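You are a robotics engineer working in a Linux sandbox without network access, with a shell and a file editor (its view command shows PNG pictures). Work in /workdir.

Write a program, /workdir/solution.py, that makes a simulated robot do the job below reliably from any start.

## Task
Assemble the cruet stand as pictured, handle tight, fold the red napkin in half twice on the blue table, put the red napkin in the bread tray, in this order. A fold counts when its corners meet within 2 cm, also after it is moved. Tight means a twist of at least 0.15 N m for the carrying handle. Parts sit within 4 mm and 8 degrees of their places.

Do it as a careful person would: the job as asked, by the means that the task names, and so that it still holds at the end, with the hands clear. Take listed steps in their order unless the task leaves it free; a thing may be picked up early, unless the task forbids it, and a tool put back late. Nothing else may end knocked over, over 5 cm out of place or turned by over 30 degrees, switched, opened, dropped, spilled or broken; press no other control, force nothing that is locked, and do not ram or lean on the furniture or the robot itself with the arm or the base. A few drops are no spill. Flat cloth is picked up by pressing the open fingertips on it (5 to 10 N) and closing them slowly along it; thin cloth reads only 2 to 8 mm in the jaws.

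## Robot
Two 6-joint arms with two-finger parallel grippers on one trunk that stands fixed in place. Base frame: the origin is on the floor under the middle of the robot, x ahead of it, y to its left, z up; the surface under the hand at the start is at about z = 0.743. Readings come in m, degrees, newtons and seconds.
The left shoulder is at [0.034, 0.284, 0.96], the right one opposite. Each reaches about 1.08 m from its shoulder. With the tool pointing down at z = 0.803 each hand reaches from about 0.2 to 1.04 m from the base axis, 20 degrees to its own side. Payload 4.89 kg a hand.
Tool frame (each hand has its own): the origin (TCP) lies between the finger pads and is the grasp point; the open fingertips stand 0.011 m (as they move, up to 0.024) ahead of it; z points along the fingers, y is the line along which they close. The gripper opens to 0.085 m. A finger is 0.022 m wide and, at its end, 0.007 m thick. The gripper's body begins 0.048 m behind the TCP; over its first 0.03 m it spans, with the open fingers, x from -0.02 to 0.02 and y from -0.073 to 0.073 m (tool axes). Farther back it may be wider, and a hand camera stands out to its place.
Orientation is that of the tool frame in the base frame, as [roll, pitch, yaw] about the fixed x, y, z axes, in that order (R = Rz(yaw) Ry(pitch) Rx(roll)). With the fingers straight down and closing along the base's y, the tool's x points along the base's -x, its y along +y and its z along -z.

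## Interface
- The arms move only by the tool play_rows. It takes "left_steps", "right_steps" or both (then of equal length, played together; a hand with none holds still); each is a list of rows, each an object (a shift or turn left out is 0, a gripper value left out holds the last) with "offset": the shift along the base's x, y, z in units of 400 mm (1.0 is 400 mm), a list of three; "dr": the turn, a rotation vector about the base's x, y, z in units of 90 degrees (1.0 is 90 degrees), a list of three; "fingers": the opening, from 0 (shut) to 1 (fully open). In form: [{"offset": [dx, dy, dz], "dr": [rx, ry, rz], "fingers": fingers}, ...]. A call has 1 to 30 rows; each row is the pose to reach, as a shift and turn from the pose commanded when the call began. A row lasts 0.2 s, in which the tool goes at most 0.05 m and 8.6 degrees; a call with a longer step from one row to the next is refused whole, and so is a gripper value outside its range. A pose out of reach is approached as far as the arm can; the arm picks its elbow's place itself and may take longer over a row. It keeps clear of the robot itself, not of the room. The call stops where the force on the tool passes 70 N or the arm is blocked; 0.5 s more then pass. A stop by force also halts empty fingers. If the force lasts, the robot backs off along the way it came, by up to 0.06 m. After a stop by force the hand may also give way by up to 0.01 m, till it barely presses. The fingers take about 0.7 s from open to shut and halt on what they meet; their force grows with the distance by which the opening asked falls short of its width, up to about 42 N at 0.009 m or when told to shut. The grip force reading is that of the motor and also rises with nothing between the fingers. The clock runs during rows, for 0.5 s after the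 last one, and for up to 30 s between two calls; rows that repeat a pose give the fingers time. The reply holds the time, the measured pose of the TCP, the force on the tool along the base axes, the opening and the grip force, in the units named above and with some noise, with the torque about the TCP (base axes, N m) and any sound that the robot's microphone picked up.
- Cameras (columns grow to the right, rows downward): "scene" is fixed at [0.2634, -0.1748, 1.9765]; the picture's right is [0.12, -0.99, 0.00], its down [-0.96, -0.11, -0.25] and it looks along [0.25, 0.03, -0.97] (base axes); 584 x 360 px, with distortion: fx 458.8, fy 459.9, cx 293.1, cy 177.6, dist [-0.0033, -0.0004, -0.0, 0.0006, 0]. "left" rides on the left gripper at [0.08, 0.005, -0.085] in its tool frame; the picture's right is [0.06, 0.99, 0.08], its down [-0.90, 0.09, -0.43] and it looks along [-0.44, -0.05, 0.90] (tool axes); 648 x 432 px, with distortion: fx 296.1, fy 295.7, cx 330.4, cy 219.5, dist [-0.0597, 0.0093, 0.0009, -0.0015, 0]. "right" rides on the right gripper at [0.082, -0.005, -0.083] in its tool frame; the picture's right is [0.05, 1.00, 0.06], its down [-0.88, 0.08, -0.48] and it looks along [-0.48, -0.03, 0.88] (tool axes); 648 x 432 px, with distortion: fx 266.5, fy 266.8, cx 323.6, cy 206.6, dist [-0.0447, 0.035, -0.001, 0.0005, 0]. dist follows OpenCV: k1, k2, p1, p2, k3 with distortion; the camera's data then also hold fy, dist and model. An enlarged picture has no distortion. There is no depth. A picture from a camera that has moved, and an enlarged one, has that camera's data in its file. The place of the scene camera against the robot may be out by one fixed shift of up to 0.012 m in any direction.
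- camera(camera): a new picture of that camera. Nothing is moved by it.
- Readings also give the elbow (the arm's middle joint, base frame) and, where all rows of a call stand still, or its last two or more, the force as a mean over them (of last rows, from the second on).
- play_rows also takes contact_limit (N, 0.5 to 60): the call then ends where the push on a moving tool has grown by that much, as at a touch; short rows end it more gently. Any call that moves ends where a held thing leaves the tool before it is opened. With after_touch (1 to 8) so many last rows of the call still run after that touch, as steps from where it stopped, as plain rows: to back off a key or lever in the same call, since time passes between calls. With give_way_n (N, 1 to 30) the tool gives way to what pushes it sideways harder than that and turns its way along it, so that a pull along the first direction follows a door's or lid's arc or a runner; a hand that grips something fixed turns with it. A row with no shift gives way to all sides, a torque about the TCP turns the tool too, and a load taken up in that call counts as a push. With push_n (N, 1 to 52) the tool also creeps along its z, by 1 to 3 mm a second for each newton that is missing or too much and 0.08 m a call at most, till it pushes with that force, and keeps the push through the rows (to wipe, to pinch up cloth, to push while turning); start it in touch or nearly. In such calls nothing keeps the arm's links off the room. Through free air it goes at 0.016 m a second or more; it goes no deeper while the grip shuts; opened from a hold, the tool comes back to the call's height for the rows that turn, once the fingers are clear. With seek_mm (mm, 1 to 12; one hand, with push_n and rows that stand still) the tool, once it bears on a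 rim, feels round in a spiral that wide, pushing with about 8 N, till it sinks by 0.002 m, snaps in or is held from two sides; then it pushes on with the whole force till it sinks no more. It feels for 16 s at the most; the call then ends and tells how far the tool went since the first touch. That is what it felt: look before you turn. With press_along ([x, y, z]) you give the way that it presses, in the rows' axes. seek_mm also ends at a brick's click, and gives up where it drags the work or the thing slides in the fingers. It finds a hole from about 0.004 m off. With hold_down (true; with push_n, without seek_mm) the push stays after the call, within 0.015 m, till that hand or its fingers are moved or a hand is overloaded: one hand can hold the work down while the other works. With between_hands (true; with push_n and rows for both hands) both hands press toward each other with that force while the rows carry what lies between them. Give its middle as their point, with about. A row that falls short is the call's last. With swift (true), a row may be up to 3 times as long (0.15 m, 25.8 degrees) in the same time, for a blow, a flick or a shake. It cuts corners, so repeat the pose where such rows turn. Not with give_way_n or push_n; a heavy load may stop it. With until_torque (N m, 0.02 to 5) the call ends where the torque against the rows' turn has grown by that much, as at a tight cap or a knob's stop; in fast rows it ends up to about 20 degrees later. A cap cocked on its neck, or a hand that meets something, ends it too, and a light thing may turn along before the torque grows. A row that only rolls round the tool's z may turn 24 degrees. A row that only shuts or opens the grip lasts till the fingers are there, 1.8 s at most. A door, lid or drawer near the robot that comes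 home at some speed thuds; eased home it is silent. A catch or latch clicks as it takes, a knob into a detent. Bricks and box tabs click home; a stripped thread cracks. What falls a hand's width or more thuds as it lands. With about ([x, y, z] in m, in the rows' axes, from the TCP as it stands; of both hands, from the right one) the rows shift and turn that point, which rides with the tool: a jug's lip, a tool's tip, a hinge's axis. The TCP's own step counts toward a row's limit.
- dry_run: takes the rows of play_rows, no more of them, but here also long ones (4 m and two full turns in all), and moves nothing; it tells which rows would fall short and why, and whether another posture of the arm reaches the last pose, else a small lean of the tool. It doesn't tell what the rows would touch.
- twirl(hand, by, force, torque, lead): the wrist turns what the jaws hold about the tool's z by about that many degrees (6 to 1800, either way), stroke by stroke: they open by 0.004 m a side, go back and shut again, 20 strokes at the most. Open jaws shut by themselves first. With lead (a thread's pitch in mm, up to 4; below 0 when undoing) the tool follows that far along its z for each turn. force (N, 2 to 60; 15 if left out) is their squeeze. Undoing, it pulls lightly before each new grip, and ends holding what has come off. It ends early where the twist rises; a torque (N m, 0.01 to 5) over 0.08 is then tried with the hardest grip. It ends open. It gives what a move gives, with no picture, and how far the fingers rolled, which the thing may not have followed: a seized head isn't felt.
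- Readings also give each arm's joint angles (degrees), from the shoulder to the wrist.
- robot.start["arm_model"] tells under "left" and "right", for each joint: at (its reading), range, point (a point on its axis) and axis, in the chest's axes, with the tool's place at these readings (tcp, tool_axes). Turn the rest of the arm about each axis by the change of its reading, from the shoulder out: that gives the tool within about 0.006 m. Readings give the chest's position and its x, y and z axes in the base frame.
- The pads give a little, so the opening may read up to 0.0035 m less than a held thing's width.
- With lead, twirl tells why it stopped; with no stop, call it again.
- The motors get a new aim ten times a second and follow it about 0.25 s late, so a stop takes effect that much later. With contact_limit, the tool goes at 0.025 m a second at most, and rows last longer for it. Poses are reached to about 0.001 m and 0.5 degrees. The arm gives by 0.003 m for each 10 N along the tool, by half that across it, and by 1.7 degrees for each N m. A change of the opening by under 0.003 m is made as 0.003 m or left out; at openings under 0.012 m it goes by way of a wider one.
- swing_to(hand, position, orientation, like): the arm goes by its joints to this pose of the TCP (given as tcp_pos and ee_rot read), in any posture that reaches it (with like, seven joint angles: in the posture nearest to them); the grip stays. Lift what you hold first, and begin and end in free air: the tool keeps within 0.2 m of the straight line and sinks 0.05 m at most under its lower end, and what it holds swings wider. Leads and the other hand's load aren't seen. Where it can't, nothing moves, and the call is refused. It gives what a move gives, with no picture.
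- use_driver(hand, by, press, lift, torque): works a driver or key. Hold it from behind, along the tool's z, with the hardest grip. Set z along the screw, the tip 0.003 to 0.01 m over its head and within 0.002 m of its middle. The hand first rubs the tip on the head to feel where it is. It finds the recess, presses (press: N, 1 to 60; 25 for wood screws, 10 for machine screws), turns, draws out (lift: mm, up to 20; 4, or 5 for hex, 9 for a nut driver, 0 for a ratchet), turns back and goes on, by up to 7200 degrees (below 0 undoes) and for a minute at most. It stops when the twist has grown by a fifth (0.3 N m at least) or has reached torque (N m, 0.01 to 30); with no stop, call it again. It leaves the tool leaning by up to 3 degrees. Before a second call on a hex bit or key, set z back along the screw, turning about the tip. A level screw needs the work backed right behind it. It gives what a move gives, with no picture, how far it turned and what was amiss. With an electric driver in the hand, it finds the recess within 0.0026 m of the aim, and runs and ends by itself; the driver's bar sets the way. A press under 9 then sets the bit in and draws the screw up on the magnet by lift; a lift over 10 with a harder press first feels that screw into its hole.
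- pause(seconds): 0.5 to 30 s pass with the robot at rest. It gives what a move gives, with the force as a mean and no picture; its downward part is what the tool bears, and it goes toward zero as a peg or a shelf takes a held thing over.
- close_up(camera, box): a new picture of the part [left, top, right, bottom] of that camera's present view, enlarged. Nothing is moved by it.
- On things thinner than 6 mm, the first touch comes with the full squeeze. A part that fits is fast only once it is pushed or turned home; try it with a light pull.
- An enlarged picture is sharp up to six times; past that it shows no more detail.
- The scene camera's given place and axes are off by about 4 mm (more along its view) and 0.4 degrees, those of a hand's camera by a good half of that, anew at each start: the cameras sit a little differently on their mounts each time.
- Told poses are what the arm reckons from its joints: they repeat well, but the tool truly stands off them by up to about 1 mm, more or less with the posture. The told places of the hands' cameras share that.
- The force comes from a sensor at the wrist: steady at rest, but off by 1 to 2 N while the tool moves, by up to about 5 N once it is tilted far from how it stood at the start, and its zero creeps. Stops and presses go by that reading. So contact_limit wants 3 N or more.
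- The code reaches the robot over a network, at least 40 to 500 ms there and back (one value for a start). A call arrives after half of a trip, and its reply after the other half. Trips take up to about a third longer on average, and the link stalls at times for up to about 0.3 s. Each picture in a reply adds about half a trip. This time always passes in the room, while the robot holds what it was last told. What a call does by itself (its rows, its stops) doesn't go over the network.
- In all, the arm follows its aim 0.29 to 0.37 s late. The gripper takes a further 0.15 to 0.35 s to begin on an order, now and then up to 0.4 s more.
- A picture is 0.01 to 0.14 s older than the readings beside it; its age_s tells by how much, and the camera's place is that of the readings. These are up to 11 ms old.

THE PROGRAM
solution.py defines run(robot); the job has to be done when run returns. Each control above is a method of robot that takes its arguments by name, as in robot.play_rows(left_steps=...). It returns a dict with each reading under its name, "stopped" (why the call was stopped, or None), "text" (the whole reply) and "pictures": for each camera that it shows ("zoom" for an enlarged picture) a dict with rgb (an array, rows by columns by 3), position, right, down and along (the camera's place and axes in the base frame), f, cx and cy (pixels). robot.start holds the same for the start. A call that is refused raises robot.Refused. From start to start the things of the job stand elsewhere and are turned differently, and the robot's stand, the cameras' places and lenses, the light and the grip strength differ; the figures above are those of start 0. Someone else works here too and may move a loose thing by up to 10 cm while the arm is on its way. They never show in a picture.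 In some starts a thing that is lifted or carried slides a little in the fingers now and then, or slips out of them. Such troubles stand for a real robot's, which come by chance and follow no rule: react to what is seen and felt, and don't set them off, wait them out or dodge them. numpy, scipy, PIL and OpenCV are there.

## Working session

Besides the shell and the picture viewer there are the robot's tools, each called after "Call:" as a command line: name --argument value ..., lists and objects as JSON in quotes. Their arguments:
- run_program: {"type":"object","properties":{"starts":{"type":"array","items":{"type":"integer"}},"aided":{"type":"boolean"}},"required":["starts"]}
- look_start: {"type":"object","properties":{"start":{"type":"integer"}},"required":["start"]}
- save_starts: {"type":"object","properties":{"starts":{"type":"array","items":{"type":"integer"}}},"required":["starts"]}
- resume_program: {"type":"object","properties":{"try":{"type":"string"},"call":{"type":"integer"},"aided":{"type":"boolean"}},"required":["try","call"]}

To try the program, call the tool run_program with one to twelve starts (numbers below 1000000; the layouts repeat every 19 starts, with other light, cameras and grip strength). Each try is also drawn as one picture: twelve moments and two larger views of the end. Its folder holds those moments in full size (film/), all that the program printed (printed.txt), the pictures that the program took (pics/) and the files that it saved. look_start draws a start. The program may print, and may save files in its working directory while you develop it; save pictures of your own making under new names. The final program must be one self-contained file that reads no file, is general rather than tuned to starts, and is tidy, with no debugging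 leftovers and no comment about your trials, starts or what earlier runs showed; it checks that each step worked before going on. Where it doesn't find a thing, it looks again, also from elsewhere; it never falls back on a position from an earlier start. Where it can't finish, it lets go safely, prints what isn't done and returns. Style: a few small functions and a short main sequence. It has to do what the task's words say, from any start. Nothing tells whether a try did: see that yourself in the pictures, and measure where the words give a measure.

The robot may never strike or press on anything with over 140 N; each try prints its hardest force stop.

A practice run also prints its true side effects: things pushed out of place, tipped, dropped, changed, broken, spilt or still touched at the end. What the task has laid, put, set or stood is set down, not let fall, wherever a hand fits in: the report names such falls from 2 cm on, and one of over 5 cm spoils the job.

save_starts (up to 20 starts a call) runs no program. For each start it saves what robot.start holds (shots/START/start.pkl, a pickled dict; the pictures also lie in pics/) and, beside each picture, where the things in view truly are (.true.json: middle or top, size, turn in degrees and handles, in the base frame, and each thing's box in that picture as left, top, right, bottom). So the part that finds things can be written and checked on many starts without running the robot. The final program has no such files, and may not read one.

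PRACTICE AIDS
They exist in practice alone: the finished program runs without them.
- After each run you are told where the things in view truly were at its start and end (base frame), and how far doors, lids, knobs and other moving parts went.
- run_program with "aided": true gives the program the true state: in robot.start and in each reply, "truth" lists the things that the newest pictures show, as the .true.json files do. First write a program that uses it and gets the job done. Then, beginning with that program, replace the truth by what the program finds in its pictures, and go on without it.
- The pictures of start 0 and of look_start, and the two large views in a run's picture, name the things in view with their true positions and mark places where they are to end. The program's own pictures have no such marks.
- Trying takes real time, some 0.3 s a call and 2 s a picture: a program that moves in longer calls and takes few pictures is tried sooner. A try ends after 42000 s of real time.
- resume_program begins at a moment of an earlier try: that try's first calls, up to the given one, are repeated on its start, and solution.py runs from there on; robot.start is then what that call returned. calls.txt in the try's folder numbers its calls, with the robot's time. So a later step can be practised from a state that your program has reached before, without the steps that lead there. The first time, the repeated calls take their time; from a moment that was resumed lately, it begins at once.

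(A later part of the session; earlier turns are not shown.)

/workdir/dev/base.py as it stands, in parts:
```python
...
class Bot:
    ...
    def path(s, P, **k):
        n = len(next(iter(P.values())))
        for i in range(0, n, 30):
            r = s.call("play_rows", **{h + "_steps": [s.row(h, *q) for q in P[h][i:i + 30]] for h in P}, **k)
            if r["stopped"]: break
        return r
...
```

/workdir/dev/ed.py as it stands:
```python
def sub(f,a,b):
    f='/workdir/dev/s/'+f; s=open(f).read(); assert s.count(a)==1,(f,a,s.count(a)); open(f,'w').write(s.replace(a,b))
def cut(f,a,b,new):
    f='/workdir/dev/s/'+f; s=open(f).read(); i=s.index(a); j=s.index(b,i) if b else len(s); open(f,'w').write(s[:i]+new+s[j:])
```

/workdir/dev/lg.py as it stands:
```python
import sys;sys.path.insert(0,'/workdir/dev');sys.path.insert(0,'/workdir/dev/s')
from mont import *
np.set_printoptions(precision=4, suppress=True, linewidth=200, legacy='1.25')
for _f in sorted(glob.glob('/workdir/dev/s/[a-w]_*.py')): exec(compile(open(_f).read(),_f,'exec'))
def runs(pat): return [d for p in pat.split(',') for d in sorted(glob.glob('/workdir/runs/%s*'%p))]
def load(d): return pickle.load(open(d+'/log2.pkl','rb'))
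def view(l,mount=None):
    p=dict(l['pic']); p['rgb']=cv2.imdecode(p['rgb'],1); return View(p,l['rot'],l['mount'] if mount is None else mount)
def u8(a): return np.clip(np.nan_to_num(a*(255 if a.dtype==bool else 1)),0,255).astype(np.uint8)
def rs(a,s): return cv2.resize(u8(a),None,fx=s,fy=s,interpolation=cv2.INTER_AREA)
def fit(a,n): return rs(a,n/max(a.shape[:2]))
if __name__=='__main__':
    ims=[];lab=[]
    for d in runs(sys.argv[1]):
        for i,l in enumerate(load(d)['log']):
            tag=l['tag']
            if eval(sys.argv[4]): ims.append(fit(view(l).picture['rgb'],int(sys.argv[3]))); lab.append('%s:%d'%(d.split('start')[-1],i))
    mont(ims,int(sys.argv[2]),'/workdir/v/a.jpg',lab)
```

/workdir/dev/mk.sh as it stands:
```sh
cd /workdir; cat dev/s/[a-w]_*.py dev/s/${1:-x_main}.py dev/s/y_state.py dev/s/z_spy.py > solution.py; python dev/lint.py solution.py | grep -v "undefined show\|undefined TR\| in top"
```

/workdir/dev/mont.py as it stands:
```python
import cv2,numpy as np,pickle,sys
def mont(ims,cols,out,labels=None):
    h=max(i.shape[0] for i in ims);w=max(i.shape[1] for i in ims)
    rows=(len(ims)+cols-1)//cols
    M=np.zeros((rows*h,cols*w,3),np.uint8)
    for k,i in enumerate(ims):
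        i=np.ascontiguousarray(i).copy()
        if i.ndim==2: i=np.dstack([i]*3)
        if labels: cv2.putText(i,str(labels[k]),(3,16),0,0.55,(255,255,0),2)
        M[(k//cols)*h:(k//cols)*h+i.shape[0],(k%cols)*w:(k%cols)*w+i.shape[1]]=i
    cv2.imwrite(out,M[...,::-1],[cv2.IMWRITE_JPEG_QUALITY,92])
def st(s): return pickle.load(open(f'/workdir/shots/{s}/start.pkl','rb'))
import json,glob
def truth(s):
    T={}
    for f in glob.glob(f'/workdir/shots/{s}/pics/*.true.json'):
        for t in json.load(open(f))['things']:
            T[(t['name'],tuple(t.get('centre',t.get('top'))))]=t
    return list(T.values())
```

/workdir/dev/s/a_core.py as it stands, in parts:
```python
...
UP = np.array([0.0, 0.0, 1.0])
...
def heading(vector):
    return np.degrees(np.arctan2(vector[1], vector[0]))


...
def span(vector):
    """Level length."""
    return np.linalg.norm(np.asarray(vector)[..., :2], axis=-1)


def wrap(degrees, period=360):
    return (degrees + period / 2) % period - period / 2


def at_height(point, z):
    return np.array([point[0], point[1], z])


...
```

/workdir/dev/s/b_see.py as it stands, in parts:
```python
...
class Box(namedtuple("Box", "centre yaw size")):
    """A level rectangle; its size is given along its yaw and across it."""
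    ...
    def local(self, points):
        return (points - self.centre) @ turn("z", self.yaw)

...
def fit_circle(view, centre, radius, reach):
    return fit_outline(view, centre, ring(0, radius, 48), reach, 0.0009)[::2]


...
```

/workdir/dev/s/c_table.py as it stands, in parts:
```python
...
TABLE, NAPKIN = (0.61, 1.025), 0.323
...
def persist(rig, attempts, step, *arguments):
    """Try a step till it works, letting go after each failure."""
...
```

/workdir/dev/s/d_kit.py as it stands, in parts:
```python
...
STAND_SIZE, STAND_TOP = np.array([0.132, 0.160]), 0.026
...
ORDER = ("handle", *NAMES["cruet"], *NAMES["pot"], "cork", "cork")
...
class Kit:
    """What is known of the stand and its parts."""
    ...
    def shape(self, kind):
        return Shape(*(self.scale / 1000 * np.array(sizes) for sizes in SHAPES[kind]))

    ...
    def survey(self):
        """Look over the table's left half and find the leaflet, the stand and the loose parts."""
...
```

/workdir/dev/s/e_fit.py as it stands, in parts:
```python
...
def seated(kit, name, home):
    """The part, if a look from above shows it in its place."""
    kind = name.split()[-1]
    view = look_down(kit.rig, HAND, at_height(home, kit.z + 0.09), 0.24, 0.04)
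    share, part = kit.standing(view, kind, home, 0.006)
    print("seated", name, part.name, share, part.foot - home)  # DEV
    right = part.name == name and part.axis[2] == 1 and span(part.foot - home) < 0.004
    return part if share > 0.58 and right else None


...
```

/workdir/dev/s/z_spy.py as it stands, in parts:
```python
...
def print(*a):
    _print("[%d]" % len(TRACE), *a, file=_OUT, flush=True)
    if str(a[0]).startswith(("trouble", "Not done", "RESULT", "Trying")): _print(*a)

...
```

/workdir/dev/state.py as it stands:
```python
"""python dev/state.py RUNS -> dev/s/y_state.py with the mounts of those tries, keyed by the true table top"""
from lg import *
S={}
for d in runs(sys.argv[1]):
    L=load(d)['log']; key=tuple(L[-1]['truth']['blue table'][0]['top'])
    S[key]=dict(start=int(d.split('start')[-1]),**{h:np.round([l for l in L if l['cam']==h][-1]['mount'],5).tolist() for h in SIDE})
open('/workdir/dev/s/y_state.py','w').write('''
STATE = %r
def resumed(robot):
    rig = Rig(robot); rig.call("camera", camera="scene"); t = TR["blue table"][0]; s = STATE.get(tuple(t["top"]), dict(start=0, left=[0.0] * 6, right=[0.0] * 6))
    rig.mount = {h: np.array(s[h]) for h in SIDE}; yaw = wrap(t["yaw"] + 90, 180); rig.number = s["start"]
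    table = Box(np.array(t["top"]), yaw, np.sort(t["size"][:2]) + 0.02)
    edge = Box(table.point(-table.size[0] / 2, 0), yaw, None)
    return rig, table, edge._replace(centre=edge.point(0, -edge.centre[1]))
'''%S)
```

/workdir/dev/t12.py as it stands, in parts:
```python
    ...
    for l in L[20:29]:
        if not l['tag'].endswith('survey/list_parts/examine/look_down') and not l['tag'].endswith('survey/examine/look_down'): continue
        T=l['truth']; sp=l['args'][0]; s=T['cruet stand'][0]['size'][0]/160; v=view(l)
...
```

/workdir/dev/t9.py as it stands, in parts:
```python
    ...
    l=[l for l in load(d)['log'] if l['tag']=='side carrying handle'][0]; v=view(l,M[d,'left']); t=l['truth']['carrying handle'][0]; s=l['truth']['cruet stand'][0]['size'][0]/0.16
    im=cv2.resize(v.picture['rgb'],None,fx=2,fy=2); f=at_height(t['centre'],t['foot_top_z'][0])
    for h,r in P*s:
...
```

Call:
run_program --starts '[1913,1905,1914,1902,1903,1904,1906,1907,1908,1911]' --aided true

```text
start 1913: the program ran to its end; ended at 609 s after 285 calls; force stops 0; side effects: none; picture: runs/060_start1913/film.png
truly, at the start (base frame, m): cruet stand middle [0.808, 0.219, 0.758], turned -96.0 degrees; oil cruet middle [0.629, 0.276, 0.787], turned -94.0 degrees; vinegar cruet middle [0.649, 0.361, 0.787], turned 73.0 degrees; salt pot middle [0.822, 0.354, 0.765], turned -68.0 degrees; paprika pot middle [0.51, 0.164, 0.765], turned -99.0 degrees; cork stopper middle [0.576, 0.225, 0.75], turned -53.0 degrees; cork stopper middle [0.617, 0.439, 0.75], turned -132.0 degrees; carrying handle middle [0.793, 0.418, 0.803], turned -97.0 degrees; red napkin middle [0.679, -0.047, 0.739], its own corners [[0.536, 0.141, 0.739], [0.494, -0.18, 0.739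], [0.814, -0.228, 0.739], [0.855, 0.093, 0.739]], 100% lying open; blue table top [0.776, -0.018, 0.738], turned -94.0 degrees; bread tray inside top [0.607, -0.363, 0.744], turned -75.0 degrees; bread tray middle [0.607, -0.363, 0.752], turned -75.0 degrees; fig jar middle [0.573, 0.687, 0.803], turned 166.0 degrees; red tape gun middle [0.768, 0.646, 0.767], turned 24.0 degrees; cruet leaflet middle [0.995, 0.248, 0.871], turned -94.0 degrees
truly, at the end (base frame, m): cruet stand middle [0.801, 0.225, 0.758], turned -104.0 degrees; oil cruet middle [0.843, 0.26, 0.799], turned -103.0 degrees; vinegar cruet middle [0.821, 0.174, 0.799], turned 66.0 degrees; salt pot middle [0.776, 0.278, 0.777], turned -76.0 degrees; paprika pot middle [0.755, 0.192, 0.777], turned -99.0 degrees; cork stopper middle [0.843, 0.26, 0.848], turned -53.0 degrees; cork stopper middle [0.821, 0.174, 0.848], turned -132.0 degrees; carrying handle middle [0.801, 0.225, 0.829], turned -63.0 degrees; red napkin middle [0.606, -0.367, 0.747], its own corners [[0.656, -0.274, 0.747], [0.656, -0.275, 0.746], [0.658, -0.276, 0.745], [0.66, -0.279, 0.744]], 27% lying open; blue table top [0.776, -0.018, 0.738], turned -94.0 degrees; bread tray inside top [0.607, -0.363, 0.744], turned -75.0 degrees; bread tray middle [0.607, -0.363, 0.752], turned -75.0 degrees; fig jar middle [0.573, 0.687, 0.803], turned 166.0 degrees
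RESULT f2 [[301,-113,3],[303,-110,3],[306,-115,2],[299,-110,1]] max 9
RESULT tray [[70,72,-11],[70,71,-12],[71,70,-13],[73,67,-14]] max 7

start 1905: the program ran to its end; ended at 708 s after 332 calls; force stops 0; side effects: none; picture: runs/060_start1905/film.png
truly, at the start (base frame, m): cruet stand middle [0.75, 0.206, 0.767], turned -96.0 degrees; oil cruet middle [0.78, 0.426, 0.794], turned -137.0 degrees; vinegar cruet middle [0.63, 0.343, 0.794], turned 48.0 degrees; salt pot middle [0.553, 0.254, 0.774], turned -87.0 degrees; paprika pot middle [0.619, 0.266, 0.774], turned 90.0 degrees; cork stopper middle [0.628, 0.167, 0.76], turned 133.0 degrees; cork stopper middle [0.554, 0.152, 0.76], turned 64.0 degrees; carrying handle middle [0.73, 0.336, 0.808], turned -51.0 degrees; red napkin middle [0.632, -0.091, 0.75], its own corners [[0.447, 0.056, 0.75], [0.486, -0.265, 0.75], [0.808, -0.232, 0.75], [0.768, 0.089, 0.75]], 100% lying open; blue table top [0.746, -0.065, 0.749], turned -89.0 degrees; bread tray inside top [0.589, -0.397, 0.754], turned -87.0 degrees; bread tray middle [0.589, -0.397, 0.762], turned -87.0 degrees; red tape gun middle [0.617, 0.566, 0.778], turned 42.0 degrees
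truly, at the end (base frame, m): cruet stand middle [0.748, 0.204, 0.767], turned -87.0 degrees; oil cruet middle [0.774, 0.247, 0.805], turned -138.0 degrees; vinegar cruet middle [0.78, 0.165, 0.805], turned 41.0 degrees; salt pot middle [0.712, 0.244, 0.785], turned -87.0 degrees; paprika pot middle [0.716, 0.161, 0.785], turned 92.0 degrees; cork stopper middle [0.78, 0.165, 0.849], turned 133.0 degrees; cork stopper middle [0.774, 0.247, 0.849], turned 63.0 degrees; carrying handle middle [0.748, 0.204, 0.832], turned 4.0 degrees; red napkin middle [0.584, -0.397, 0.759], its own corners [[0.66, -0.321, 0.757], [0.655, -0.321, 0.756], [0.659, -0.318, 0.755], [0.662, -0.326, 0.755]], 26% lying open; blue table top [0.746, -0.065, 0.749], turned -89.0 degrees; bread tray inside top [0.589, -0.397, 0.754], turned -87.0 degrees; bread tray middle [0.589, -0.397, 0.762], turned -87.0 degrees; red tape gun middle [0.617, 0.566, 0.778], turned 42.0 degrees
truly, parts that move: brown carton right top flap turns from 90 (shut) to 0 (open) degrees: -0 at the start, -0 to -0 on the way, -0 at the end; brown carton back top flap turns from 90 (shut) to 0 (open) degrees: 0 at the start, 0 to 0 on the way, 0 at the end
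Trying again: the handle is not in its place
RESULT f2 [[290,-147,2],[292,-143,2],[296,-148,1],[289,-144,0]] max 8
RESULT tray [[76,71,-13],[71,72,-14],[75,74,-15],[78,66,-15]] max 9

start 1914: the program ran to its end; ended at 678 s after 280 calls; force stops 0; side effects: none; picture: runs/060_start1914/film.png
truly, at the start (base frame, m): cruet stand middle [0.693, 0.246, 0.749], turned -97.0 degrees; oil cruet middle [0.452, 0.228, 0.777], turned -63.0 degrees; vinegar cruet middle [0.575, 0.329, 0.777], turned -81.0 degrees; salt pot middle [0.526, 0.174, 0.756], turned -92.0 degrees; paprika pot middle [0.471, 0.374, 0.756], turned 50.0 degrees; cork stopper middle [0.569, 0.167, 0.742], turned -152.0 degrees; cork stopper middle [0.446, 0.427, 0.742], turned 109.0 degrees; carrying handle middle [0.722, 0.362, 0.793], turned -68.0 degrees; red napkin middle [0.633, -0.048, 0.731], its own corners [[0.47, 0.123, 0.731], [0.465, -0.2, 0.731], [0.788, -0.212, 0.731], [0.793, 0.111, 0.731]], 100% lying open; blue table top [0.713, -0.01, 0.731], turned -88.0 degrees; bread tray inside top [0.696, -0.346, 0.735], turned -82.0 degrees; red tape gun middle [0.546, 0.634, 0.76], turned 59.0 degrees; bread tray middle [0.696, -0.346, 0.743], turned -82.0 degrees; address book middle [0.887, 0.663, 0.736], turned 142.0 degrees; cruet leaflet middle [0.899, 0.236, 0.869], turned -89.0 degrees
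truly, at the end (base frame, m): cruet stand middle [0.694, 0.248, 0.749], turned -97.0 degrees; oil cruet middle [0.731, 0.287, 0.789], turned -66.0 degrees; vinegar cruet middle [0.721, 0.203, 0.789], turned -80.0 degrees; salt pot middle [0.664, 0.295, 0.768], turned -92.0 degrees; paprika pot middle [0.653, 0.211, 0.768], turned 50.0 degrees; cork stopper middle [0.721, 0.203, 0.836], turned -157.0 degrees; cork stopper middle [0.731, 0.287, 0.836], turned 110.0 degrees; carrying handle middle [0.694, 0.248, 0.818], turned 131.0 degrees; red napkin middle [0.693, -0.351, 0.739], its own corners [[0.755, -0.265, 0.738], [0.754, -0.264, 0.738], [0.756, -0.264, 0.737], [0.757, -0.266, 0.736]], 27% lying open; blue table top [0.713, -0.01, 0.731], turned -88.0 degrees; bread tray inside top [0.696, -0.346, 0.735], turned -82.0 degrees; red tape gun middle [0.546, 0.634, 0.76], turned 59.0 degrees; bread tray middle [0.696, -0.346, 0.743], turned -82.0 degrees
RESULT f2 [[294,-118,-1],[295,-116,-2],[300,-118,-3],[295,-111,-4]] max 9
RESULT tray [[70,71,-17],[69,72,-17],[71,72,-18],[72,70,-19]] max 4

start 1902: the program ran to its end; ended at 545 s after 279 calls; force stops 0; side effects: none; picture: runs/060_start1902/film.png
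truly, at the start (base frame, m): cruet stand middle [0.687, 0.37, 0.769], turned -83.0 degrees; oil cruet middle [0.705, 0.52, 0.798], turned 128.0 degrees; vinegar cruet middle [0.489, 0.51, 0.798], turned 34.0 degrees; salt pot middle [0.565, 0.426, 0.776], turned -132.0 degrees; paprika pot middle [0.548, 0.283, 0.776], turned 109.0 degrees; cork stopper middle [0.488, 0.265, 0.761], turned 48.0 degrees; cork stopper middle [0.562, 0.523, 0.761], turned 104.0 degrees; carrying handle middle [0.631, 0.531, 0.814], turned -127.0 degrees; red napkin middle [0.599, 0.043, 0.75], its own corners [[0.414, 0.189, 0.75], [0.454, -0.131, 0.75], [0.775, -0.097, 0.75], [0.735, 0.223, 0.75]], 100% lying open; blue table top [0.686, 0.08, 0.749], turned -87.0 degrees; bread tray inside top [0.628, -0.26, 0.754], turned -73.0 degrees; bread tray middle [0.628, -0.26, 0.762], turned -73.0 degrees
truly, at the end (base frame, m): cruet stand middle [0.688, 0.37, 0.769], turned -78.0 degrees; oil cruet middle [0.71, 0.422, 0.81], turned 127.0 degrees; vinegar cruet middle [0.73, 0.334, 0.81], turned 33.0 degrees; salt pot middle [0.643, 0.406, 0.789], turned -132.0 degrees; paprika pot middle [0.661, 0.32, 0.789], turned 109.0 degrees; cork stopper middle [0.71, 0.422, 0.86], turned 48.0 degrees; cork stopper middle [0.73, 0.334, 0.86], turned 104.0 degrees; carrying handle middle [0.688, 0.37, 0.841], turned -28.0 degrees; red napkin middle [0.626, -0.265, 0.758], its own corners [[0.67, -0.17, 0.758], [0.67, -0.17, 0.757], [0.674, -0.169, 0.755], [0.678, -0.174, 0.755]], 27% lying open; blue table top [0.686, 0.08, 0.749], turned -87.0 degrees; bread tray inside top [0.628, -0.26, 0.754], turned -73.0 degrees; bread tray middle [0.628, -0.26, 0.762], turned -73.0 degrees; red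 tape gun middle [0.525, 0.778, 0.778], turned -19.0 degrees
RESULT f2 [[297,-55,4],[299,-54,3],[301,-60,2],[295,-55,1]] max 8
RESULT tray [[66,75,-11],[66,75,-12],[70,75,-14],[72,69,-14]] max 9

start 1903: the program ran to its end; ended at 586 s after 283 calls; force stops 0; side effects: none; picture: runs/060_start1903/film.png
truly, at the start (base frame, m): cruet stand middle [0.766, 0.242, 0.765], turned -93.0 degrees; oil cruet middle [0.637, 0.208, 0.795], turned -175.0 degrees; vinegar cruet middle [0.552, 0.315, 0.795], turned -93.0 degrees; salt pot middle [0.508, 0.183, 0.773], turned -155.0 degrees; paprika pot middle [0.619, 0.441, 0.773], turned -171.0 degrees; cork stopper middle [0.474, 0.315, 0.758], turned 163.0 degrees; cork stopper middle [0.543, 0.399, 0.758], turned 164.0 degrees; carrying handle middle [0.72, 0.397, 0.811], turned -141.0 degrees; red napkin middle [0.681, -0.067, 0.747], its own corners [[0.509, 0.095, 0.747], [0.521, -0.228, 0.747], [0.844, -0.222, 0.747], [0.832, 0.101, 0.747]], 100% lying open; blue table top [0.76, -0.032, 0.746], turned -89.0 degrees; bread tray inside top [0.745, -0.386, 0.751], turned -66.0 degrees; bread tray middle [0.745, -0.386, 0.758], turned -66.0 degrees; craft bottle middle [0.514, 0.587, 0.802], turned 176.0 degrees; red tape gun middle [0.602, 0.654, 0.775], turned -26.0 degrees
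truly, at the end (base frame, m): cruet stand middle [0.766, 0.242, 0.765], turned -88.0 degrees; oil cruet middle [0.796, 0.289, 0.807], turned -175.0 degrees; vinegar cruet middle [0.801, 0.199, 0.807], turned -93.0 degrees; salt pot middle [0.726, 0.286, 0.785], turned -155.0 degrees; paprika pot middle [0.73, 0.197, 0.785], turned -171.0 degrees; cork stopper middle [0.796, 0.289, 0.856], turned 163.0 degrees; cork stopper middle [0.801, 0.199, 0.856], turned 165.0 degrees; carrying handle middle [0.766, 0.242, 0.837], turned 70.0 degrees; red napkin middle [0.742, -0.387, 0.756], its own corners [[0.785, -0.289, 0.754], [0.782, -0.291, 0.753], [0.784, -0.287, 0.752], [0.79, -0.294, 0.752]], 27% lying open; blue table top [0.76, -0.032, 0.746], turned -89.0 degrees; bread tray inside top [0.745, -0.386, 0.751], turned -66.0 degrees; craft bottle middle [0.514, 0.587, 0.802], turned 176.0 degrees; red tape gun middle [0.602, 0.654, 0.775], turned -26.0 degrees; bread tray middle [0.745, -0.386, 0.758], turned -66.0 degrees
truly, parts that move: brown carton right bottom flap turns from 90 (shut) to 0 (open) degrees: -0 at the start, -0 to -0 on the way, -0 at the end; brown carton right wall turns from 90 (shut) to 0 (open) degrees: 2 at the start, 2 to 2 on the way, 2 at the end
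RESULT f2 [[298,-116,2],[299,-112,2],[303,-117,1],[295,-115,0]] max 8
RESULT tray [[75,73,-13],[71,73,-14],[75,76,-15],[77,67,-15]] max 9

start 1904: the program ran to its end; ended at 631 s after 284 calls; force stops 0; side effects: none; picture: runs/060_start1904/film.png
truly, at the start (base frame, m): cruet stand middle [0.763, 0.178, 0.757], turned -92.0 degrees; oil cruet middle [0.577, 0.238, 0.787], turned -179.0 degrees; vinegar cruet middle [0.549, 0.326, 0.787], turned 145.0 degrees; salt pot middle [0.645, 0.308, 0.765], turned -119.0 degrees; paprika pot middle [0.551, 0.104, 0.765], turned -127.0 degrees; cork stopper middle [0.656, 0.172, 0.749], turned -52.0 degrees; cork stopper middle [0.622, 0.103, 0.749], turned 15.0 degrees; carrying handle middle [0.834, 0.334, 0.804], turned -87.0 degrees; red napkin middle [0.659, -0.136, 0.737], its own corners [[0.499, 0.037, 0.737], [0.488, -0.285, 0.737], [0.811, -0.302, 0.737], [0.821, 0.021, 0.737]], 100% lying open; blue table top [0.747, -0.099, 0.737], turned -93.0 degrees; bread tray inside top [0.629, -0.435, 0.742], turned -106.0 degrees; bread tray middle [0.629, -0.435, 0.749], turned -106.0 degrees; red tape gun middle [0.704, 0.512, 0.766], turned 23.0 degrees; tumbler middle [0.587, 0.599, 0.783], turned 125.0 degrees; cruet leaflet middle [0.963, 0.17, 0.872], turned -93.0 degrees
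truly, at the end (base frame, m): cruet stand middle [0.763, 0.178, 0.757], turned -91.0 degrees; oil cruet middle [0.798, 0.223, 0.8], turned -179.0 degrees; vinegar cruet middle [0.795, 0.131, 0.8], turned 144.0 degrees; salt pot middle [0.725, 0.225, 0.777], turned -118.0 degrees; paprika pot middle [0.722, 0.133, 0.777], turned -126.0 degrees; cork stopper middle [0.798, 0.223, 0.851], turned -52.0 degrees; cork stopper middle [0.795, 0.131, 0.851], turned 15.0 degrees; carrying handle middle [0.763, 0.178, 0.832], turned 130.0 degrees; red napkin middle [0.624, -0.432, 0.747], its own corners [[0.718, -0.384, 0.744], [0.714, -0.382, 0.744], [0.72, -0.383, 0.742], [0.722, -0.391, 0.742]], 27% lying open; blue table top [0.747, -0.099, 0.737], turned -93.0 degrees; bread tray inside top [0.629, -0.435, 0.742], turned -106.0 degrees; tumbler middle [0.587, 0.599, 0.783], turned 125.0 degrees; bread tray middle [0.629, -0.435, 0.749], turned -106.0 degrees; red tape gun middle [0.704, 0.512, 0.766], turned 23.0 degrees
truly, parts that move: brown carton back top flap turns from 90 (shut) to 0 (open) degrees: 0 at the start, 0 to 0 on the way, 0 at the end; brown carton right top flap turns from 90 (shut) to 0 (open) degrees: -0 at the start, -0 to -0 on the way, -0 at the end
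RESULT f2 [[295,-162,2],[298,-159,2],[299,-165,0],[292,-163,-1]] max 8
RESULT tray [[72,73,-14],[68,74,-14],[74,75,-16],[78,68,-16]] max 12

start 1906: the program ran to its end; ended at 557 s after 284 calls; force stops 0; side effects: none; picture: runs/060_start1906/film.png
truly, at the start (base frame, m): cruet stand middle [0.8, 0.176, 0.758], turned -91.0 degrees; oil cruet middle [0.647, 0.33, 0.789], turned 44.0 degrees; vinegar cruet middle [0.603, 0.192, 0.789], turned 32.0 degrees; salt pot middle [0.828, 0.354, 0.766], turned -141.0 degrees; paprika pot middle [0.677, 0.079, 0.766], turned 166.0 degrees; cork stopper middle [0.743, 0.303, 0.75], turned 90.0 degrees; cork stopper middle [0.615, 0.259, 0.75], turned 99.0 degrees; carrying handle middle [0.684, 0.194, 0.806], turned -70.0 degrees; red napkin middle [0.723, -0.11, 0.738], its own corners [[0.56, 0.061, 0.738], [0.554, -0.262, 0.738], [0.877, -0.274, 0.738], [0.882, 0.049, 0.738]], 100% lying open; blue table top [0.807, -0.11, 0.738], turned -90.0 degrees; bread tray inside top [0.686, -0.439, 0.743], turned -91.0 degrees; bread tray middle [0.686, -0.439, 0.751], turned -91.0 degrees
truly, at the end (base frame, m): cruet stand middle [0.8, 0.176, 0.758], turned -87.0 degrees; oil cruet middle [0.832, 0.225, 0.802], turned 45.0 degrees; vinegar cruet middle [0.838, 0.131, 0.802], turned 32.0 degrees; salt pot middle [0.757, 0.221, 0.779], turned -141.0 degrees; paprika pot middle [0.763, 0.127, 0.779], turned 166.0 degrees; cork stopper middle [0.832, 0.225, 0.853], turned 90.0 degrees; cork stopper middle [0.838, 0.131, 0.853], turned 99.0 degrees; carrying handle middle [0.8, 0.176, 0.834], turned -63.0 degrees; red napkin middle [0.682, -0.439, 0.747], its own corners [[0.757, -0.366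, 0.746], [0.754, -0.364, 0.745], [0.762, -0.365, 0.744], [0.763, -0.37, 0.743]], 27% lying open; blue table top [0.807, -0.11, 0.738], turned -90.0 degrees; bread tray inside top [0.686, -0.439, 0.743], turned -91.0 degrees; red tape gun middle [0.66, 0.564, 0.767], turned 8.0 degrees; bread tray middle [0.686, -0.439, 0.751], turned -91.0 degrees
truly, parts that move: brown carton back bottom flap turns from 90 (shut) to 0 (open) degrees: 0 at the start, 0 to 0 on the way, 0 at the end; brown carton right wall turns from 90 (shut) to 0 (open) degrees: 2 at the start, 2 to 2 on the way, 2 at the end
RESULT f2 [[294,-180,3],[297,-178,2],[297,-186,1],[291,-181,0]] max 8
RESULT tray [[70,73,-12],[67,75,-13],[75,74,-14],[76,69,-15]] max 11

start 1907: the program ran to its end; ended at 580 s after 278 calls; force stops 0; side effects: none; picture: runs/060_start1907/film.png
truly, at the start (base frame, m): cruet stand middle [0.879, 0.213, 0.77], turned -95.0 degrees; oil cruet middle [0.639, 0.426, 0.802], turned 56.0 degrees; vinegar cruet middle [0.648, 0.195, 0.802], turned -62.0 degrees; salt pot middle [0.686, 0.3, 0.779], turned 144.0 degrees; paprika pot middle [0.71, 0.382, 0.779], turned 122.0 degrees; cork stopper middle [0.809, 0.386, 0.762], turned -115.0 degrees; cork stopper middle [0.77, 0.244, 0.762], turned 107.0 degrees; carrying handle middle [0.859, 0.344, 0.819], turned -97.0 degrees; red napkin middle [0.798, -0.083, 0.75], its own corners [[0.628, 0.081, 0.75], [0.635, -0.242, 0.75], [0.959, -0.241, 0.75], [0.951, 0.082, 0.75]], 100% lying open; blue table top [0.879, -0.045, 0.75], turned -91.0 degrees; bread tray inside top [0.845, -0.403, 0.755], turned -75.0 degrees; bread tray middle [0.845, -0.403, 0.762], turned -75.0 degrees; red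 tape gun middle [0.777, 0.674, 0.779], turned 40.0 degrees; preserve jar middle [0.92, 0.614, 0.807], turned 176.0 degrees
truly, at the end (base frame, m): cruet stand middle [0.879, 0.214, 0.77], turned -93.0 degrees; oil cruet middle [0.917, 0.259, 0.815], turned 56.0 degrees; vinegar cruet middle [0.91, 0.163, 0.815], turned -59.0 degrees; salt pot middle [0.841, 0.264, 0.792], turned 143.0 degrees; paprika pot middle [0.837, 0.168, 0.792], turned 121.0 degrees; cork stopper middle [0.91, 0.163, 0.867], turned -115.0 degrees; cork stopper middle [0.917, 0.259, 0.867], turned 107.0 degrees; carrying handle middle [0.879, 0.214, 0.847], turned 63.0 degrees; red napkin middle [0.84, -0.406, 0.76], its own corners [[0.897, -0.313, 0.757], [0.888, -0.313, 0.757], [0.893, -0.311, 0.756], [0.897, -0.318, 0.755]], 27% lying open; blue table top [0.879, -0.045, 0.75], turned -91.0 degrees; bread tray inside top [0.845, -0.403, 0.755], turned -75.0 degrees
truly, parts that move: brown carton right top flap turns from 90 (shut) to 0 (open) degrees: -0 at the start, -0 to -0 on the way, -0 at the end
RESULT f2 [[290,-146,3],[294,-138,3],[294,-143,1],[287,-142,0]] max 8
RESULT tray [[75,73,-13],[66,75,-13],[71,76,-14],[73,68,-15]] max 10

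start 1908: the program ran to its end; ended at 572 s after 282 calls; force stops 0; side effects: none; picture: runs/060_start1908/film.png
truly, at the start (base frame, m): cruet stand middle [0.744, 0.331, 0.762], turned -98.0 degrees; oil cruet middle [0.513, 0.396, 0.789], turned 149.0 degrees; vinegar cruet middle [0.817, 0.512, 0.789], turned 54.0 degrees; salt pot middle [0.599, 0.421, 0.769], turned -115.0 degrees; paprika pot middle [0.484, 0.145, 0.769], turned 166.0 degrees; cork stopper middle [0.708, 0.224, 0.755], turned -158.0 degrees; cork stopper middle [0.651, 0.374, 0.755], turned -152.0 degrees; carrying handle middle [0.677, 0.483, 0.804], turned -117.0 degrees; red napkin middle [0.683, 0.025, 0.744], its own corners [[0.509, 0.185, 0.745], [0.525, -0.138, 0.745], [0.847, -0.129, 0.745], [0.832, 0.194, 0.745]], 100% lying open; blue table top [0.763, 0.064, 0.744], turned -90.0 degrees; bread tray inside top [0.662, -0.266, 0.749], turned -83.0 degrees; syrup bottle middle [0.5, 0.696, 0.81], turned -120.0 degrees; craft bottle middle [0.691, 0.698, 0.8], turned -38.0 degrees; bread tray middle [0.662, -0.266, 0.757], turned -83.0 degrees; cruet leaflet middle [0.967, 0.345, 0.874], turned -87.0 degrees; red tape gun middle [0.664, 0.801, 0.773], turned 4.0 degrees
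truly, at the end (base frame, m): cruet stand middle [0.744, 0.331, 0.762], turned -98.0 degrees; oil cruet middle [0.78, 0.368, 0.8], turned 150.0 degrees; vinegar cruet middle [0.769, 0.286, 0.8], turned 54.0 degrees; salt pot middle [0.715, 0.376, 0.78], turned -115.0 degrees; paprika pot middle [0.705, 0.295, 0.78], turned 166.0 degrees; cork stopper middle [0.769, 0.286, 0.846], turned -152.0 degrees; carrying handle middle [0.744, 0.331, 0.828], turned -49.0 degrees; red napkin middle [0.656, -0.267, 0.755], its own corners [[0.723, -0.187, 0.753], [0.722, -0.187, 0.752], [0.727, -0.185, 0.751], [0.728, -0.191, 0.75]], 27% lying open; blue table top [0.763, 0.064, 0.744], turned -90.0 degrees; bread tray inside top [0.662, -0.266, 0.749], turned -83.0 degrees; syrup bottle middle [0.5, 0.696, 0.81], turned -120.0 degrees; bread tray middle [0.662, -0.266, 0.757], turned -83.0 degrees; craft bottle middle [0.691, 0.698, 0.8], turned -38.0 degrees
RESULT f2 [[292,-61,3],[294,-61,3],[296,-66,1],[290,-61,1]] max 8
RESULT tray [[71,71,-11],[70,71,-12],[75,72,-13],[75,66,-14]] max 7

start 1911: the program ran to its end; ended at 595 s after 317 calls; force stops 0; side effects: none; picture: runs/060_start1911/film.png
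truly, at the start (base frame, m): cruet stand middle [0.721, 0.424, 0.764], turned -88.0 degrees; oil cruet middle [0.508, 0.482, 0.793], turned 85.0 degrees; vinegar cruet middle [0.551, 0.619, 0.793], turned 11.0 degrees; salt pot middle [0.761, 0.587, 0.772], turned -62.0 degrees; paprika pot middle [0.598, 0.397, 0.772], turned -116.0 degrees; cork stopper middle [0.604, 0.552, 0.757], turned 59.0 degrees; cork stopper middle [0.615, 0.276, 0.757], turned 59.0 degrees; carrying handle middle [0.585, 0.449, 0.809], turned -111.0 degrees; red napkin middle [0.649, 0.08, 0.746], its own corners [[0.489, 0.254, 0.746], [0.478, -0.069, 0.746], [0.8, -0.088, 0.746], [0.812, 0.235, 0.746]], 100% lying open; blue table top [0.751, 0.111, 0.745], turned -87.0 degrees; bread tray inside top [0.729, -0.218, 0.751], turned -92.0 degrees; fig jar middle [0.464, 0.801, 0.81], turned -114.0 degrees; red tape gun middle [0.601, 0.738, 0.774], turned 24.0 degrees; bread tray middle [0.729, -0.218, 0.758], turned -92.0 degrees
truly, at the end (base frame, m): cruet stand middle [0.721, 0.424, 0.764], turned -86.0 degrees; oil cruet middle [0.75, 0.47, 0.805], turned 81.0 degrees; vinegar cruet middle [0.757, 0.383, 0.805], turned 15.0 degrees; salt pot middle [0.682, 0.466, 0.784], turned -61.0 degrees; paprika pot middle [0.688, 0.378, 0.784], turned -115.0 degrees; cork stopper middle [0.75, 0.47, 0.853], turned 59.0 degrees; cork stopper middle [0.757, 0.383, 0.853], turned 59.0 degrees; carrying handle middle [0.721, 0.424, 0.835], turned -122.0 degrees; red napkin middle [0.727, -0.215, 0.755], its own corners [[0.804, -0.147, 0.754], [0.802, -0.147, 0.753], [0.805, -0.147, 0.751], [0.81, -0.153, 0.751]], 27% lying open; blue table top [0.751, 0.111, 0.745], turned -87.0 degrees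; bread tray inside top [0.729, -0.218, 0.751], turned -92.0 degrees; fig jar middle [0.464, 0.801, 0.81], turned -114.0 degrees; red tape gun middle [0.601, 0.738, 0.774], turned 24.0 degrees
Trying again: the salt pot is not in the fingers
RESULT f2 [[297,-38,4],[297,-37,3],[299,-42,2],[294,-38,1]] max 7
RESULT tray [[73,74,-11],[71,74,-12],[74,74,-14],[79,69,-14]] max 10
```

```bash
cd /workdir/dev; grep -n "cork" ../runs/060_start1908/out.txt | cut -c1-140 | tail -6; cat > t26.py <<'E'
from lg import *
T=load(runs('060_start1908')[0])['trace']; last=None
for i,t in enumerate(T):
    c=[x['centre'] for x in t['truth'].get('cork stopper',[])]
    if c!=last and i>170: print(i+1,c)
    last=c
E
python t26.py; sed -n '1,45p' ../runs/060_start1905/out.txt | cut -c1-170; python lg.py 060_start1905 4 400 "('seated' in tag or 'measure_stand' in tag) and l['call']<150"
```

```text
45:[178] examine [0.7075 0.2239 0.7438] cork [90]
46:[178] ('cork', 0, 60, 60, array([0.015]), 0.015)
50:[194] cork -0.00010884771547770011 snap
52:[200] examine [0.6508 0.374  0.7438] cork [90]
53:[200] ('cork', 0, -30, -30, array([0.015]), 0.015)
57:[216] cork 9.17005525912229e-05 snap
183 [[0.778, 0.368, 0.916], [0.651, 0.374, 0.755]]
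184 [[0.778, 0.368, 0.876], [0.651, 0.374, 0.755]]
185 [[0.779, 0.369, 0.86], [0.651, 0.374, 0.755]]
186 [[0.779, 0.368, 0.847], [0.651, 0.374, 0.755]]
187 [[0.78, 0.368, 0.847], [0.651, 0.374, 0.755]]
188 [[0.779, 0.368, 0.847], [0.651, 0.374, 0.755]]
193 [[0.78, 0.368, 0.847], [0.651, 0.374, 0.755]]
194 [[0.781, 0.368, 0.845], [0.651, 0.374, 0.755]]
195 [[0.78, 0.368, 0.846], [0.651, 0.374, 0.755]]
204 [[0.78, 0.368, 0.846], [0.651, 0.373, 0.755]]
205 [[0.78, 0.368, 0.846], [0.767, 0.288, 0.915]]
206 [[0.78, 0.368, 0.846], [0.767, 0.287, 0.875]]
207 [[0.78, 0.368, 0.846], [0.768, 0.286, 0.86]]
208 [[0.78, 0.368, 0.846], [0.769, 0.286, 0.847]]
216 [[0.78, 0.368, 0.846], [0.77, 0.286, 0.846]]
217 [[0.78, 0.368, 0.846], [0.769, 0.286, 0.846]]
[46] examine [0.6308 0.3429 0.7496] vinegar cruet [90, 46, 38, 17]
[48] examine [0.7816 0.4272 0.7496] oil cruet [87, 35, 47, 37]
[50] examine [0.6199 0.2668 0.7496] paprika pot [-10, 90, 100, 35]
[52] examine [0.5541 0.2558 0.7496] salt pot [-10, 90, 100, 31]
[54] examine [0.5536 0.1518 0.7496] cork [-10, -10, -10, 90]
[56] examine [0.6274 0.1669 0.7496] cork [-10, -10, -10, 90]
[58] examine [0.7309 0.3344 0.7496] handle [-10, 90, -10, -10]
[58] [('paprika pot', array([0.6191, 0.2663, 0.7496]), array([0., 0., 1.])), ('salt pot', array([0.5528, 0.2537, 0.7496]), array([0., 0., 1.])), ('vinegar cruet', array([
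[60] examine [0.7301 0.3357 0.7496] handle [90]
[60] ('handle', 0, 0, 0, array([0.015]), 0.015)
[64] carry 0.05514901190883337
[68] short [-0.0002  0.0001  0.0005] [0.1, -1.0, -0.3]
[69] pushed [-0.0002 -0.0002  0.0003] [-1.0, -2.9, 5.6] 
[70] stroke 149.62026440889395 [-0.02, 0.17, 0.0] None
[76] stroke 289.92127726198834 [0.03, 0.23, 0.01] None
[82] stroke 289.83349447079064 [-0.01, 0.19, 0.03] None
[88] stroke 289.5745821320835 [-0.09, 0.18, 0.13] None
[94] stroke 13.14488679753066 [-0.07, -0.02, -0.23] stopped in row 4 (left hand): the torque grew by the amount asked; the commanded pose is now the measured one
[101] seated handle handle 0.275 [ 0.0038 -0.0029  0.    ]
[101] Trying again: the handle is not in its place
[117] examine [0.7816 0.4272 0.7496] oil cruet [85, 31, 26, 31]
[119] examine [0.6308 0.3449 0.7496] vinegar cruet [90, 50, 33, 29]
[121] examine [0.6199 0.2668 0.7496] paprika pot [-10, 90, 100, 35]
[123] examine [0.5541 0.2558 0.7496] salt pot [-10, 90, 100, 23]
[125] examine [0.5536 0.1518 0.7496] cork [-10, -10, -10, 90]
[127] examine [0.6274 0.1669 0.7496] cork [-10, -10, -10, 90]
[130] examine [0.7529 0.2027 0.7736] vinegar cruet [-10, 44, -10, -10, 73, 45, 34, 49]
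[130] [('paprika pot', array([0.6191, 0.2664, 0.7496]), array([0., 0., 1.])), ('salt pot', array([0.5526, 0.254 , 0.7496]), array([0., 0., 1.])), ('vinegar cruet', array(
[132] seated handle handle 0.775 [-0.0002 -0.0003  0.    ]
[132] ('handle', 0, 0, 0, array([0.015]), 0.015)
[136] carry 0.040000000000000036
[140] short [0.0001 0.0003 0.0003] [-0.3, 0.0, -0.5]
[141] pushed [0.0003 0.     0.0001] [-0.9, -1.3, 3.5] 
[142] stroke 4.55258564317694 [-0.07, 0.03, 0.0] stopped in row 4 (left hand): the torque grew by the amount asked; the commanded pose is now the measured one
[149] seated handle handle 0.6916666666666667 [-0.0001 -0.0004  0.    ]
[151] examine [0.7799 0.4259 0.7496] oil cruet [87]
[151] ('oil cruet', 0, 40, 40, array([0.015]), 0.015)
[155] carry 0.04404932393762273
[159] short [-0.0003 -0.0003  0.0002] [0.0, 1.4, 1.8]
[160] pushed [-0.0001 -0.0003  0.0002] [-0.4, 1.3, 3.7] 
[167] seated oil cruet oil cruet 0.9 [-0.0009  0.0007  0.    ]
[169] examine [0.63   0.3433 0.7496] vinegar cruet [90]
[169] ('vinegar cruet', 0, -40, -40, array([0.015]), 0.015)
[173] carry 0.16404932393762284
[177] short [0.0005 0.0006 0.0117] [0.5, 0.8, -2.6]
```

View /workdir/v/a.jpg

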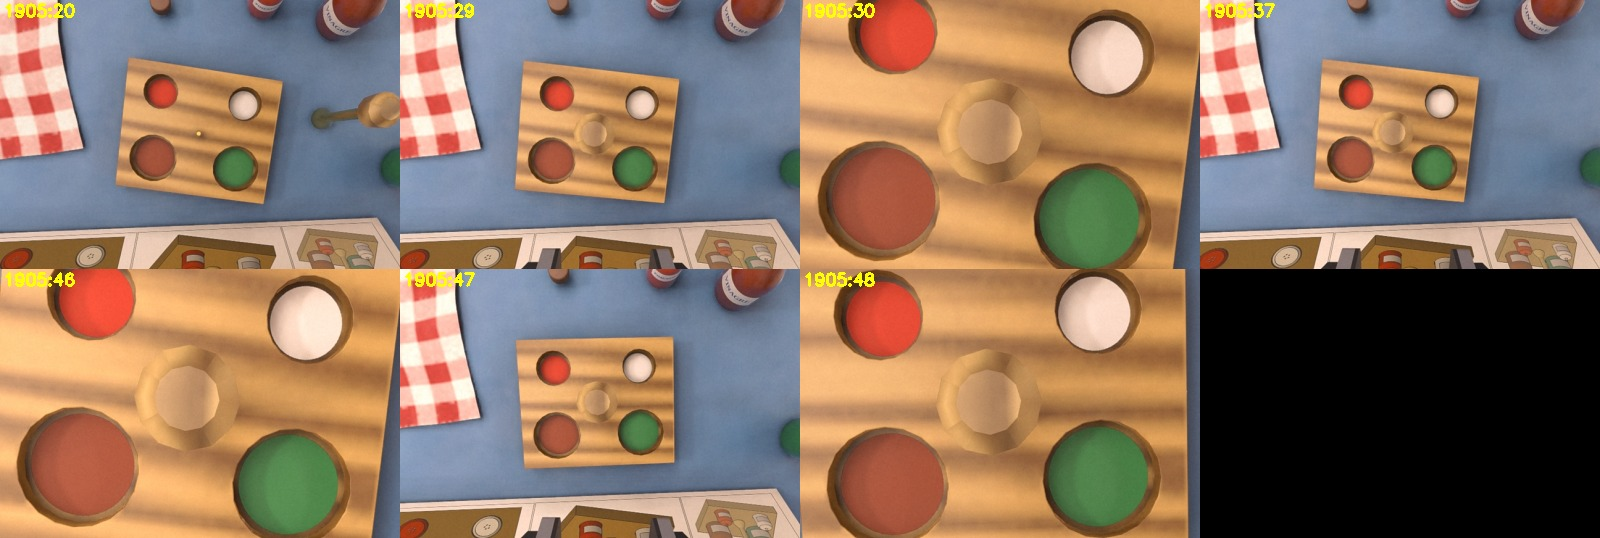

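```bash
cd /workdir/dev; cat > t27.py <<'E'
from lg import *
import os
out=[];seen=set()
for f in sorted(glob.glob('/workdir/runs/*/log2.pkl'))[::-1]:
    d=os.path.dirname(f); s=d.split('start')[1]
    if s in seen: continue
    L=load(d)['log']
    c=[l for l in L if 'fit_part/seated' in l['tag']]
    if not c: continue
    seen.add(s); l=c[0]; h=l['truth']['carrying handle'][0]
    out.append((s,l,h))
pickle.dump(out,open('handles.pkl','wb'))
E
python t27.py; cat > t28.py <<'E'
from lg import *
for s,l,h in pickle.load(open('handles.pkl','rb')):
    v=view(l); z0,z1=h['foot_top_z']; sc=(z1-z0)/0.128
    c=np.array([*h['centre'][:2],z0])
    o=[round(fit_circle(v,c+0.118*sc*UP,0.0133*sc,0.006)[1],2)]
    for r in (7.5,8,8.5):
        p,sh=fit_circle(v,c+0.128*sc*UP,r/1000*sc,0.006); o+=[(round(sh,2),round(span(p-c)*1000,1))]
    print(s,round(sc,3),o)
E
python t28.py
```

```text
1914 0.977 [0.96, (1.0, 0.9), (1.0, 0.9), (1.0, 0.9)]
1913 1.008 [1.0, (1.0, 0.8), (1.0, 0.8), (1.0, 0.8)]
1911 0.992 [0.0, (0.0, 8.5), (0.0, 8.5), (0.0, 8.5)]
1908 0.938 [0.96, (1.0, 0.6), (1.0, 0.6), (1.0, 0.6)]
1907 1.086 [0.96, (1.0, 2.2), (1.0, 2.2), (1.0, 2.2)]
1906 1.07 [1.0, (1.0, 0.6), (1.0, 0.6), (1.0, 0.6)]
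1905 0.93 [0.44, (1.0, 0.7), (1.0, 0.7), (1.0, 0.7)]
1904 1.055 [1.0, (1.0, 1.0), (1.0, 1.0), (1.0, 1.0)]
1903 1.008 [1.0, (1.0, 1.4), (1.0, 1.4), (1.0, 1.4)]
1902 1.016 [0.0, (0.0, 8.5), (0.0, 8.5), (0.0, 8.5)]
1901 0.984 [1.0, (1.0, 1.3), (1.0, 1.3), (1.0, 1.3)]
45 1.086 [0.98, (1.0, 1.4), (1.0, 1.4), (1.0, 1.4)]
42 0.289 [0.0, (0.0, 8.5), (0.0, 8.5), (0.0, 8.5)]
39 0.984 [0.94, (0.94, 0.7), (0.94, 0.7), (0.94, 0.7)]
68 0.992 [0.0, (0.0, 8.5), (0.0, 8.5), (0.0, 8.5)]
65 0.938 [0.96, (1.0, 0.6), (1.0, 0.7), (1.0, 0.7)]
64 1.086 [1.0, (1.0, 1.5), (1.0, 1.5), (1.0, 1.5)]
63 1.07 [0.96, (1.0, 0.5), (1.0, 0.5), (1.0, 0.5)]
61 1.055 [1.0, (1.0, 1.0), (1.0, 1.0), (1.0, 1.0)]
60 1.008 [1.0, (1.0, 1.0), (1.0, 1.0), (1.0, 1.0)]
59 1.016 [0.0, (0.0, 8.5), (0.0, 8.5), (0.0, 8.5)]
119 0.93 [1.0, (1.0, 0.9), (1.0, 0.9), (1.0, 0.9)]
9 0.93 [1.0, (1.0, 0.8), (1.0, 0.8), (1.0, 0.8)]
38 0.977 [1.0, (1.0, 1.4), (1.0, 1.4), (1.0, 1.4)]
56 0.938 [1.0, (1.0, 0.5), (1.0, 0.5), (1.0, 0.6)]
44 1.07 [1.0, (1.0, 1.3), (1.0, 1.3), (1.0, 1.3)]
41 1.008 [1.0, (1.0, 0.7), (1.0, 0.7), (1.0, 0.8)]
```

```bash
cd /workdir/dev; cat > t29.py <<'E'
from lg import *
import os,collections
seen=set(); R=collections.defaultdict(list)
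for f in sorted(glob.glob('/workdir/runs/*/log2.pkl'))[::-1]:
    d=os.path.dirname(f); s=d.split('start')[1]
    if s in seen or int(os.path.basename(d)[:3])<28: continue
    L=load(d)['log']
    c=[l for l in L if l['tag'].endswith('list_parts/examine/look_down') and l['call']<75 and 'carrying handle' in l['truth']]
    if not c: continue
    seen.add(s)
    for l in c:
        h=l['truth']['carrying handle'][0]; z0,z1=h['foot_top_z']; sc=(z1-z0)/0.128
        spot=at_height(l['args'][0],z0); v=view(l)
        dist,name=min((span(np.array(x['centre'])-spot),k) for k in l['truth'] for x in l['truth'][k] if 'centre' in x)
        if dist>0.03: name='none'
        R[name.split()[-1]].append((int(100*fit_circle(v,spot+0.118*sc*UP,0.0133*sc,0.018)[1]),int(100*fit_circle(v,spot+0.128*sc*UP,0.008*sc,0.018)[1])))
for k in R:
    a=np.array(R[k]); print(k,len(a),'outer',np.sort(a[:,0])[[0,1,2,-3,-2,-1]] if len(a)>3 else a,'inner',np.sort(a[:,1])[[0,1,2,-3,-2,-1]] if len(a)>3 else '')
E
python t29.py
```

```text
cruet 54 outer [ 0  0  0 60 62 62] inner [ 0  0  0 56 56 58]
pot 54 outer [  0   0   0 100 100 100] inner [ 0  0  0 56 58 64]
stopper 54 outer [ 6  6  6 31 31 35] inner [  0   0   0 100 100 100]
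handle 27 outer [100 100 100 100 100 100] inner [ 33  39  41 100 100 100]
none 2 outer [[14 18]
 [20 20]] inner 
```

```bash
cd /workdir/dev; cat > e1.py <<'E'
from ed import *
sub('e_fit.py','''    print("seated", name''','''    if kind == "handle" and share <= 0.58:
        flat_top = home + part.shape.levels[-1] * UP, 0.6 * part.shape.radius
        centre, share = fit_circle(view, *flat_top, 0.004)
        part = part._replace(foot=at_height(centre, home[2]))
    print("seated", name''')
E
python e1.py; python state.py 055_start1913; cat > s/x_cork.py <<'E'


def run(robot):
    rig, table, edge = resumed(robot)
    n = TR["red napkin"][0]; C = np.array(n["own_corners"])
    kit = Kit(rig, table, Box(C.mean(0), heading(C[3] - C[0]), np.array([NAPKIN] * 2)))
    s = TR["cruet stand"][0]; kit.scale = max(s["size"][:2]) / 0.16
    kit.stand = Box(at_height(s["centre"], kit.z + STAND_TOP * kit.scale), wrap(s["yaw"] + 90, 180), STAND_SIZE * kit.scale)
    for name in ORDER[:5]:
        kit.sockets[name] = tuple(kit.stand.local(np.array(TR["carrying handle" if name == "handle" else name][0]["centre"]))[:2])
        kit.fitted.append((name, kit.shape(name.split()[-1])))
    kit.fitted.append(("oil cruet", kit.shape("cork")))
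    kit.survey()
    persist(rig, 6, fit_cork, kit, "vinegar cruet")
E
cd ..; sh dev/mk.sh x_cork
```

```text
unused: ['find_table', 'assemble', 'front_edge', 'fold_once', 'fold_again', 'turn_to_edge', 'lay_in_tray', 'lies_in_tray'] lines 1292
```

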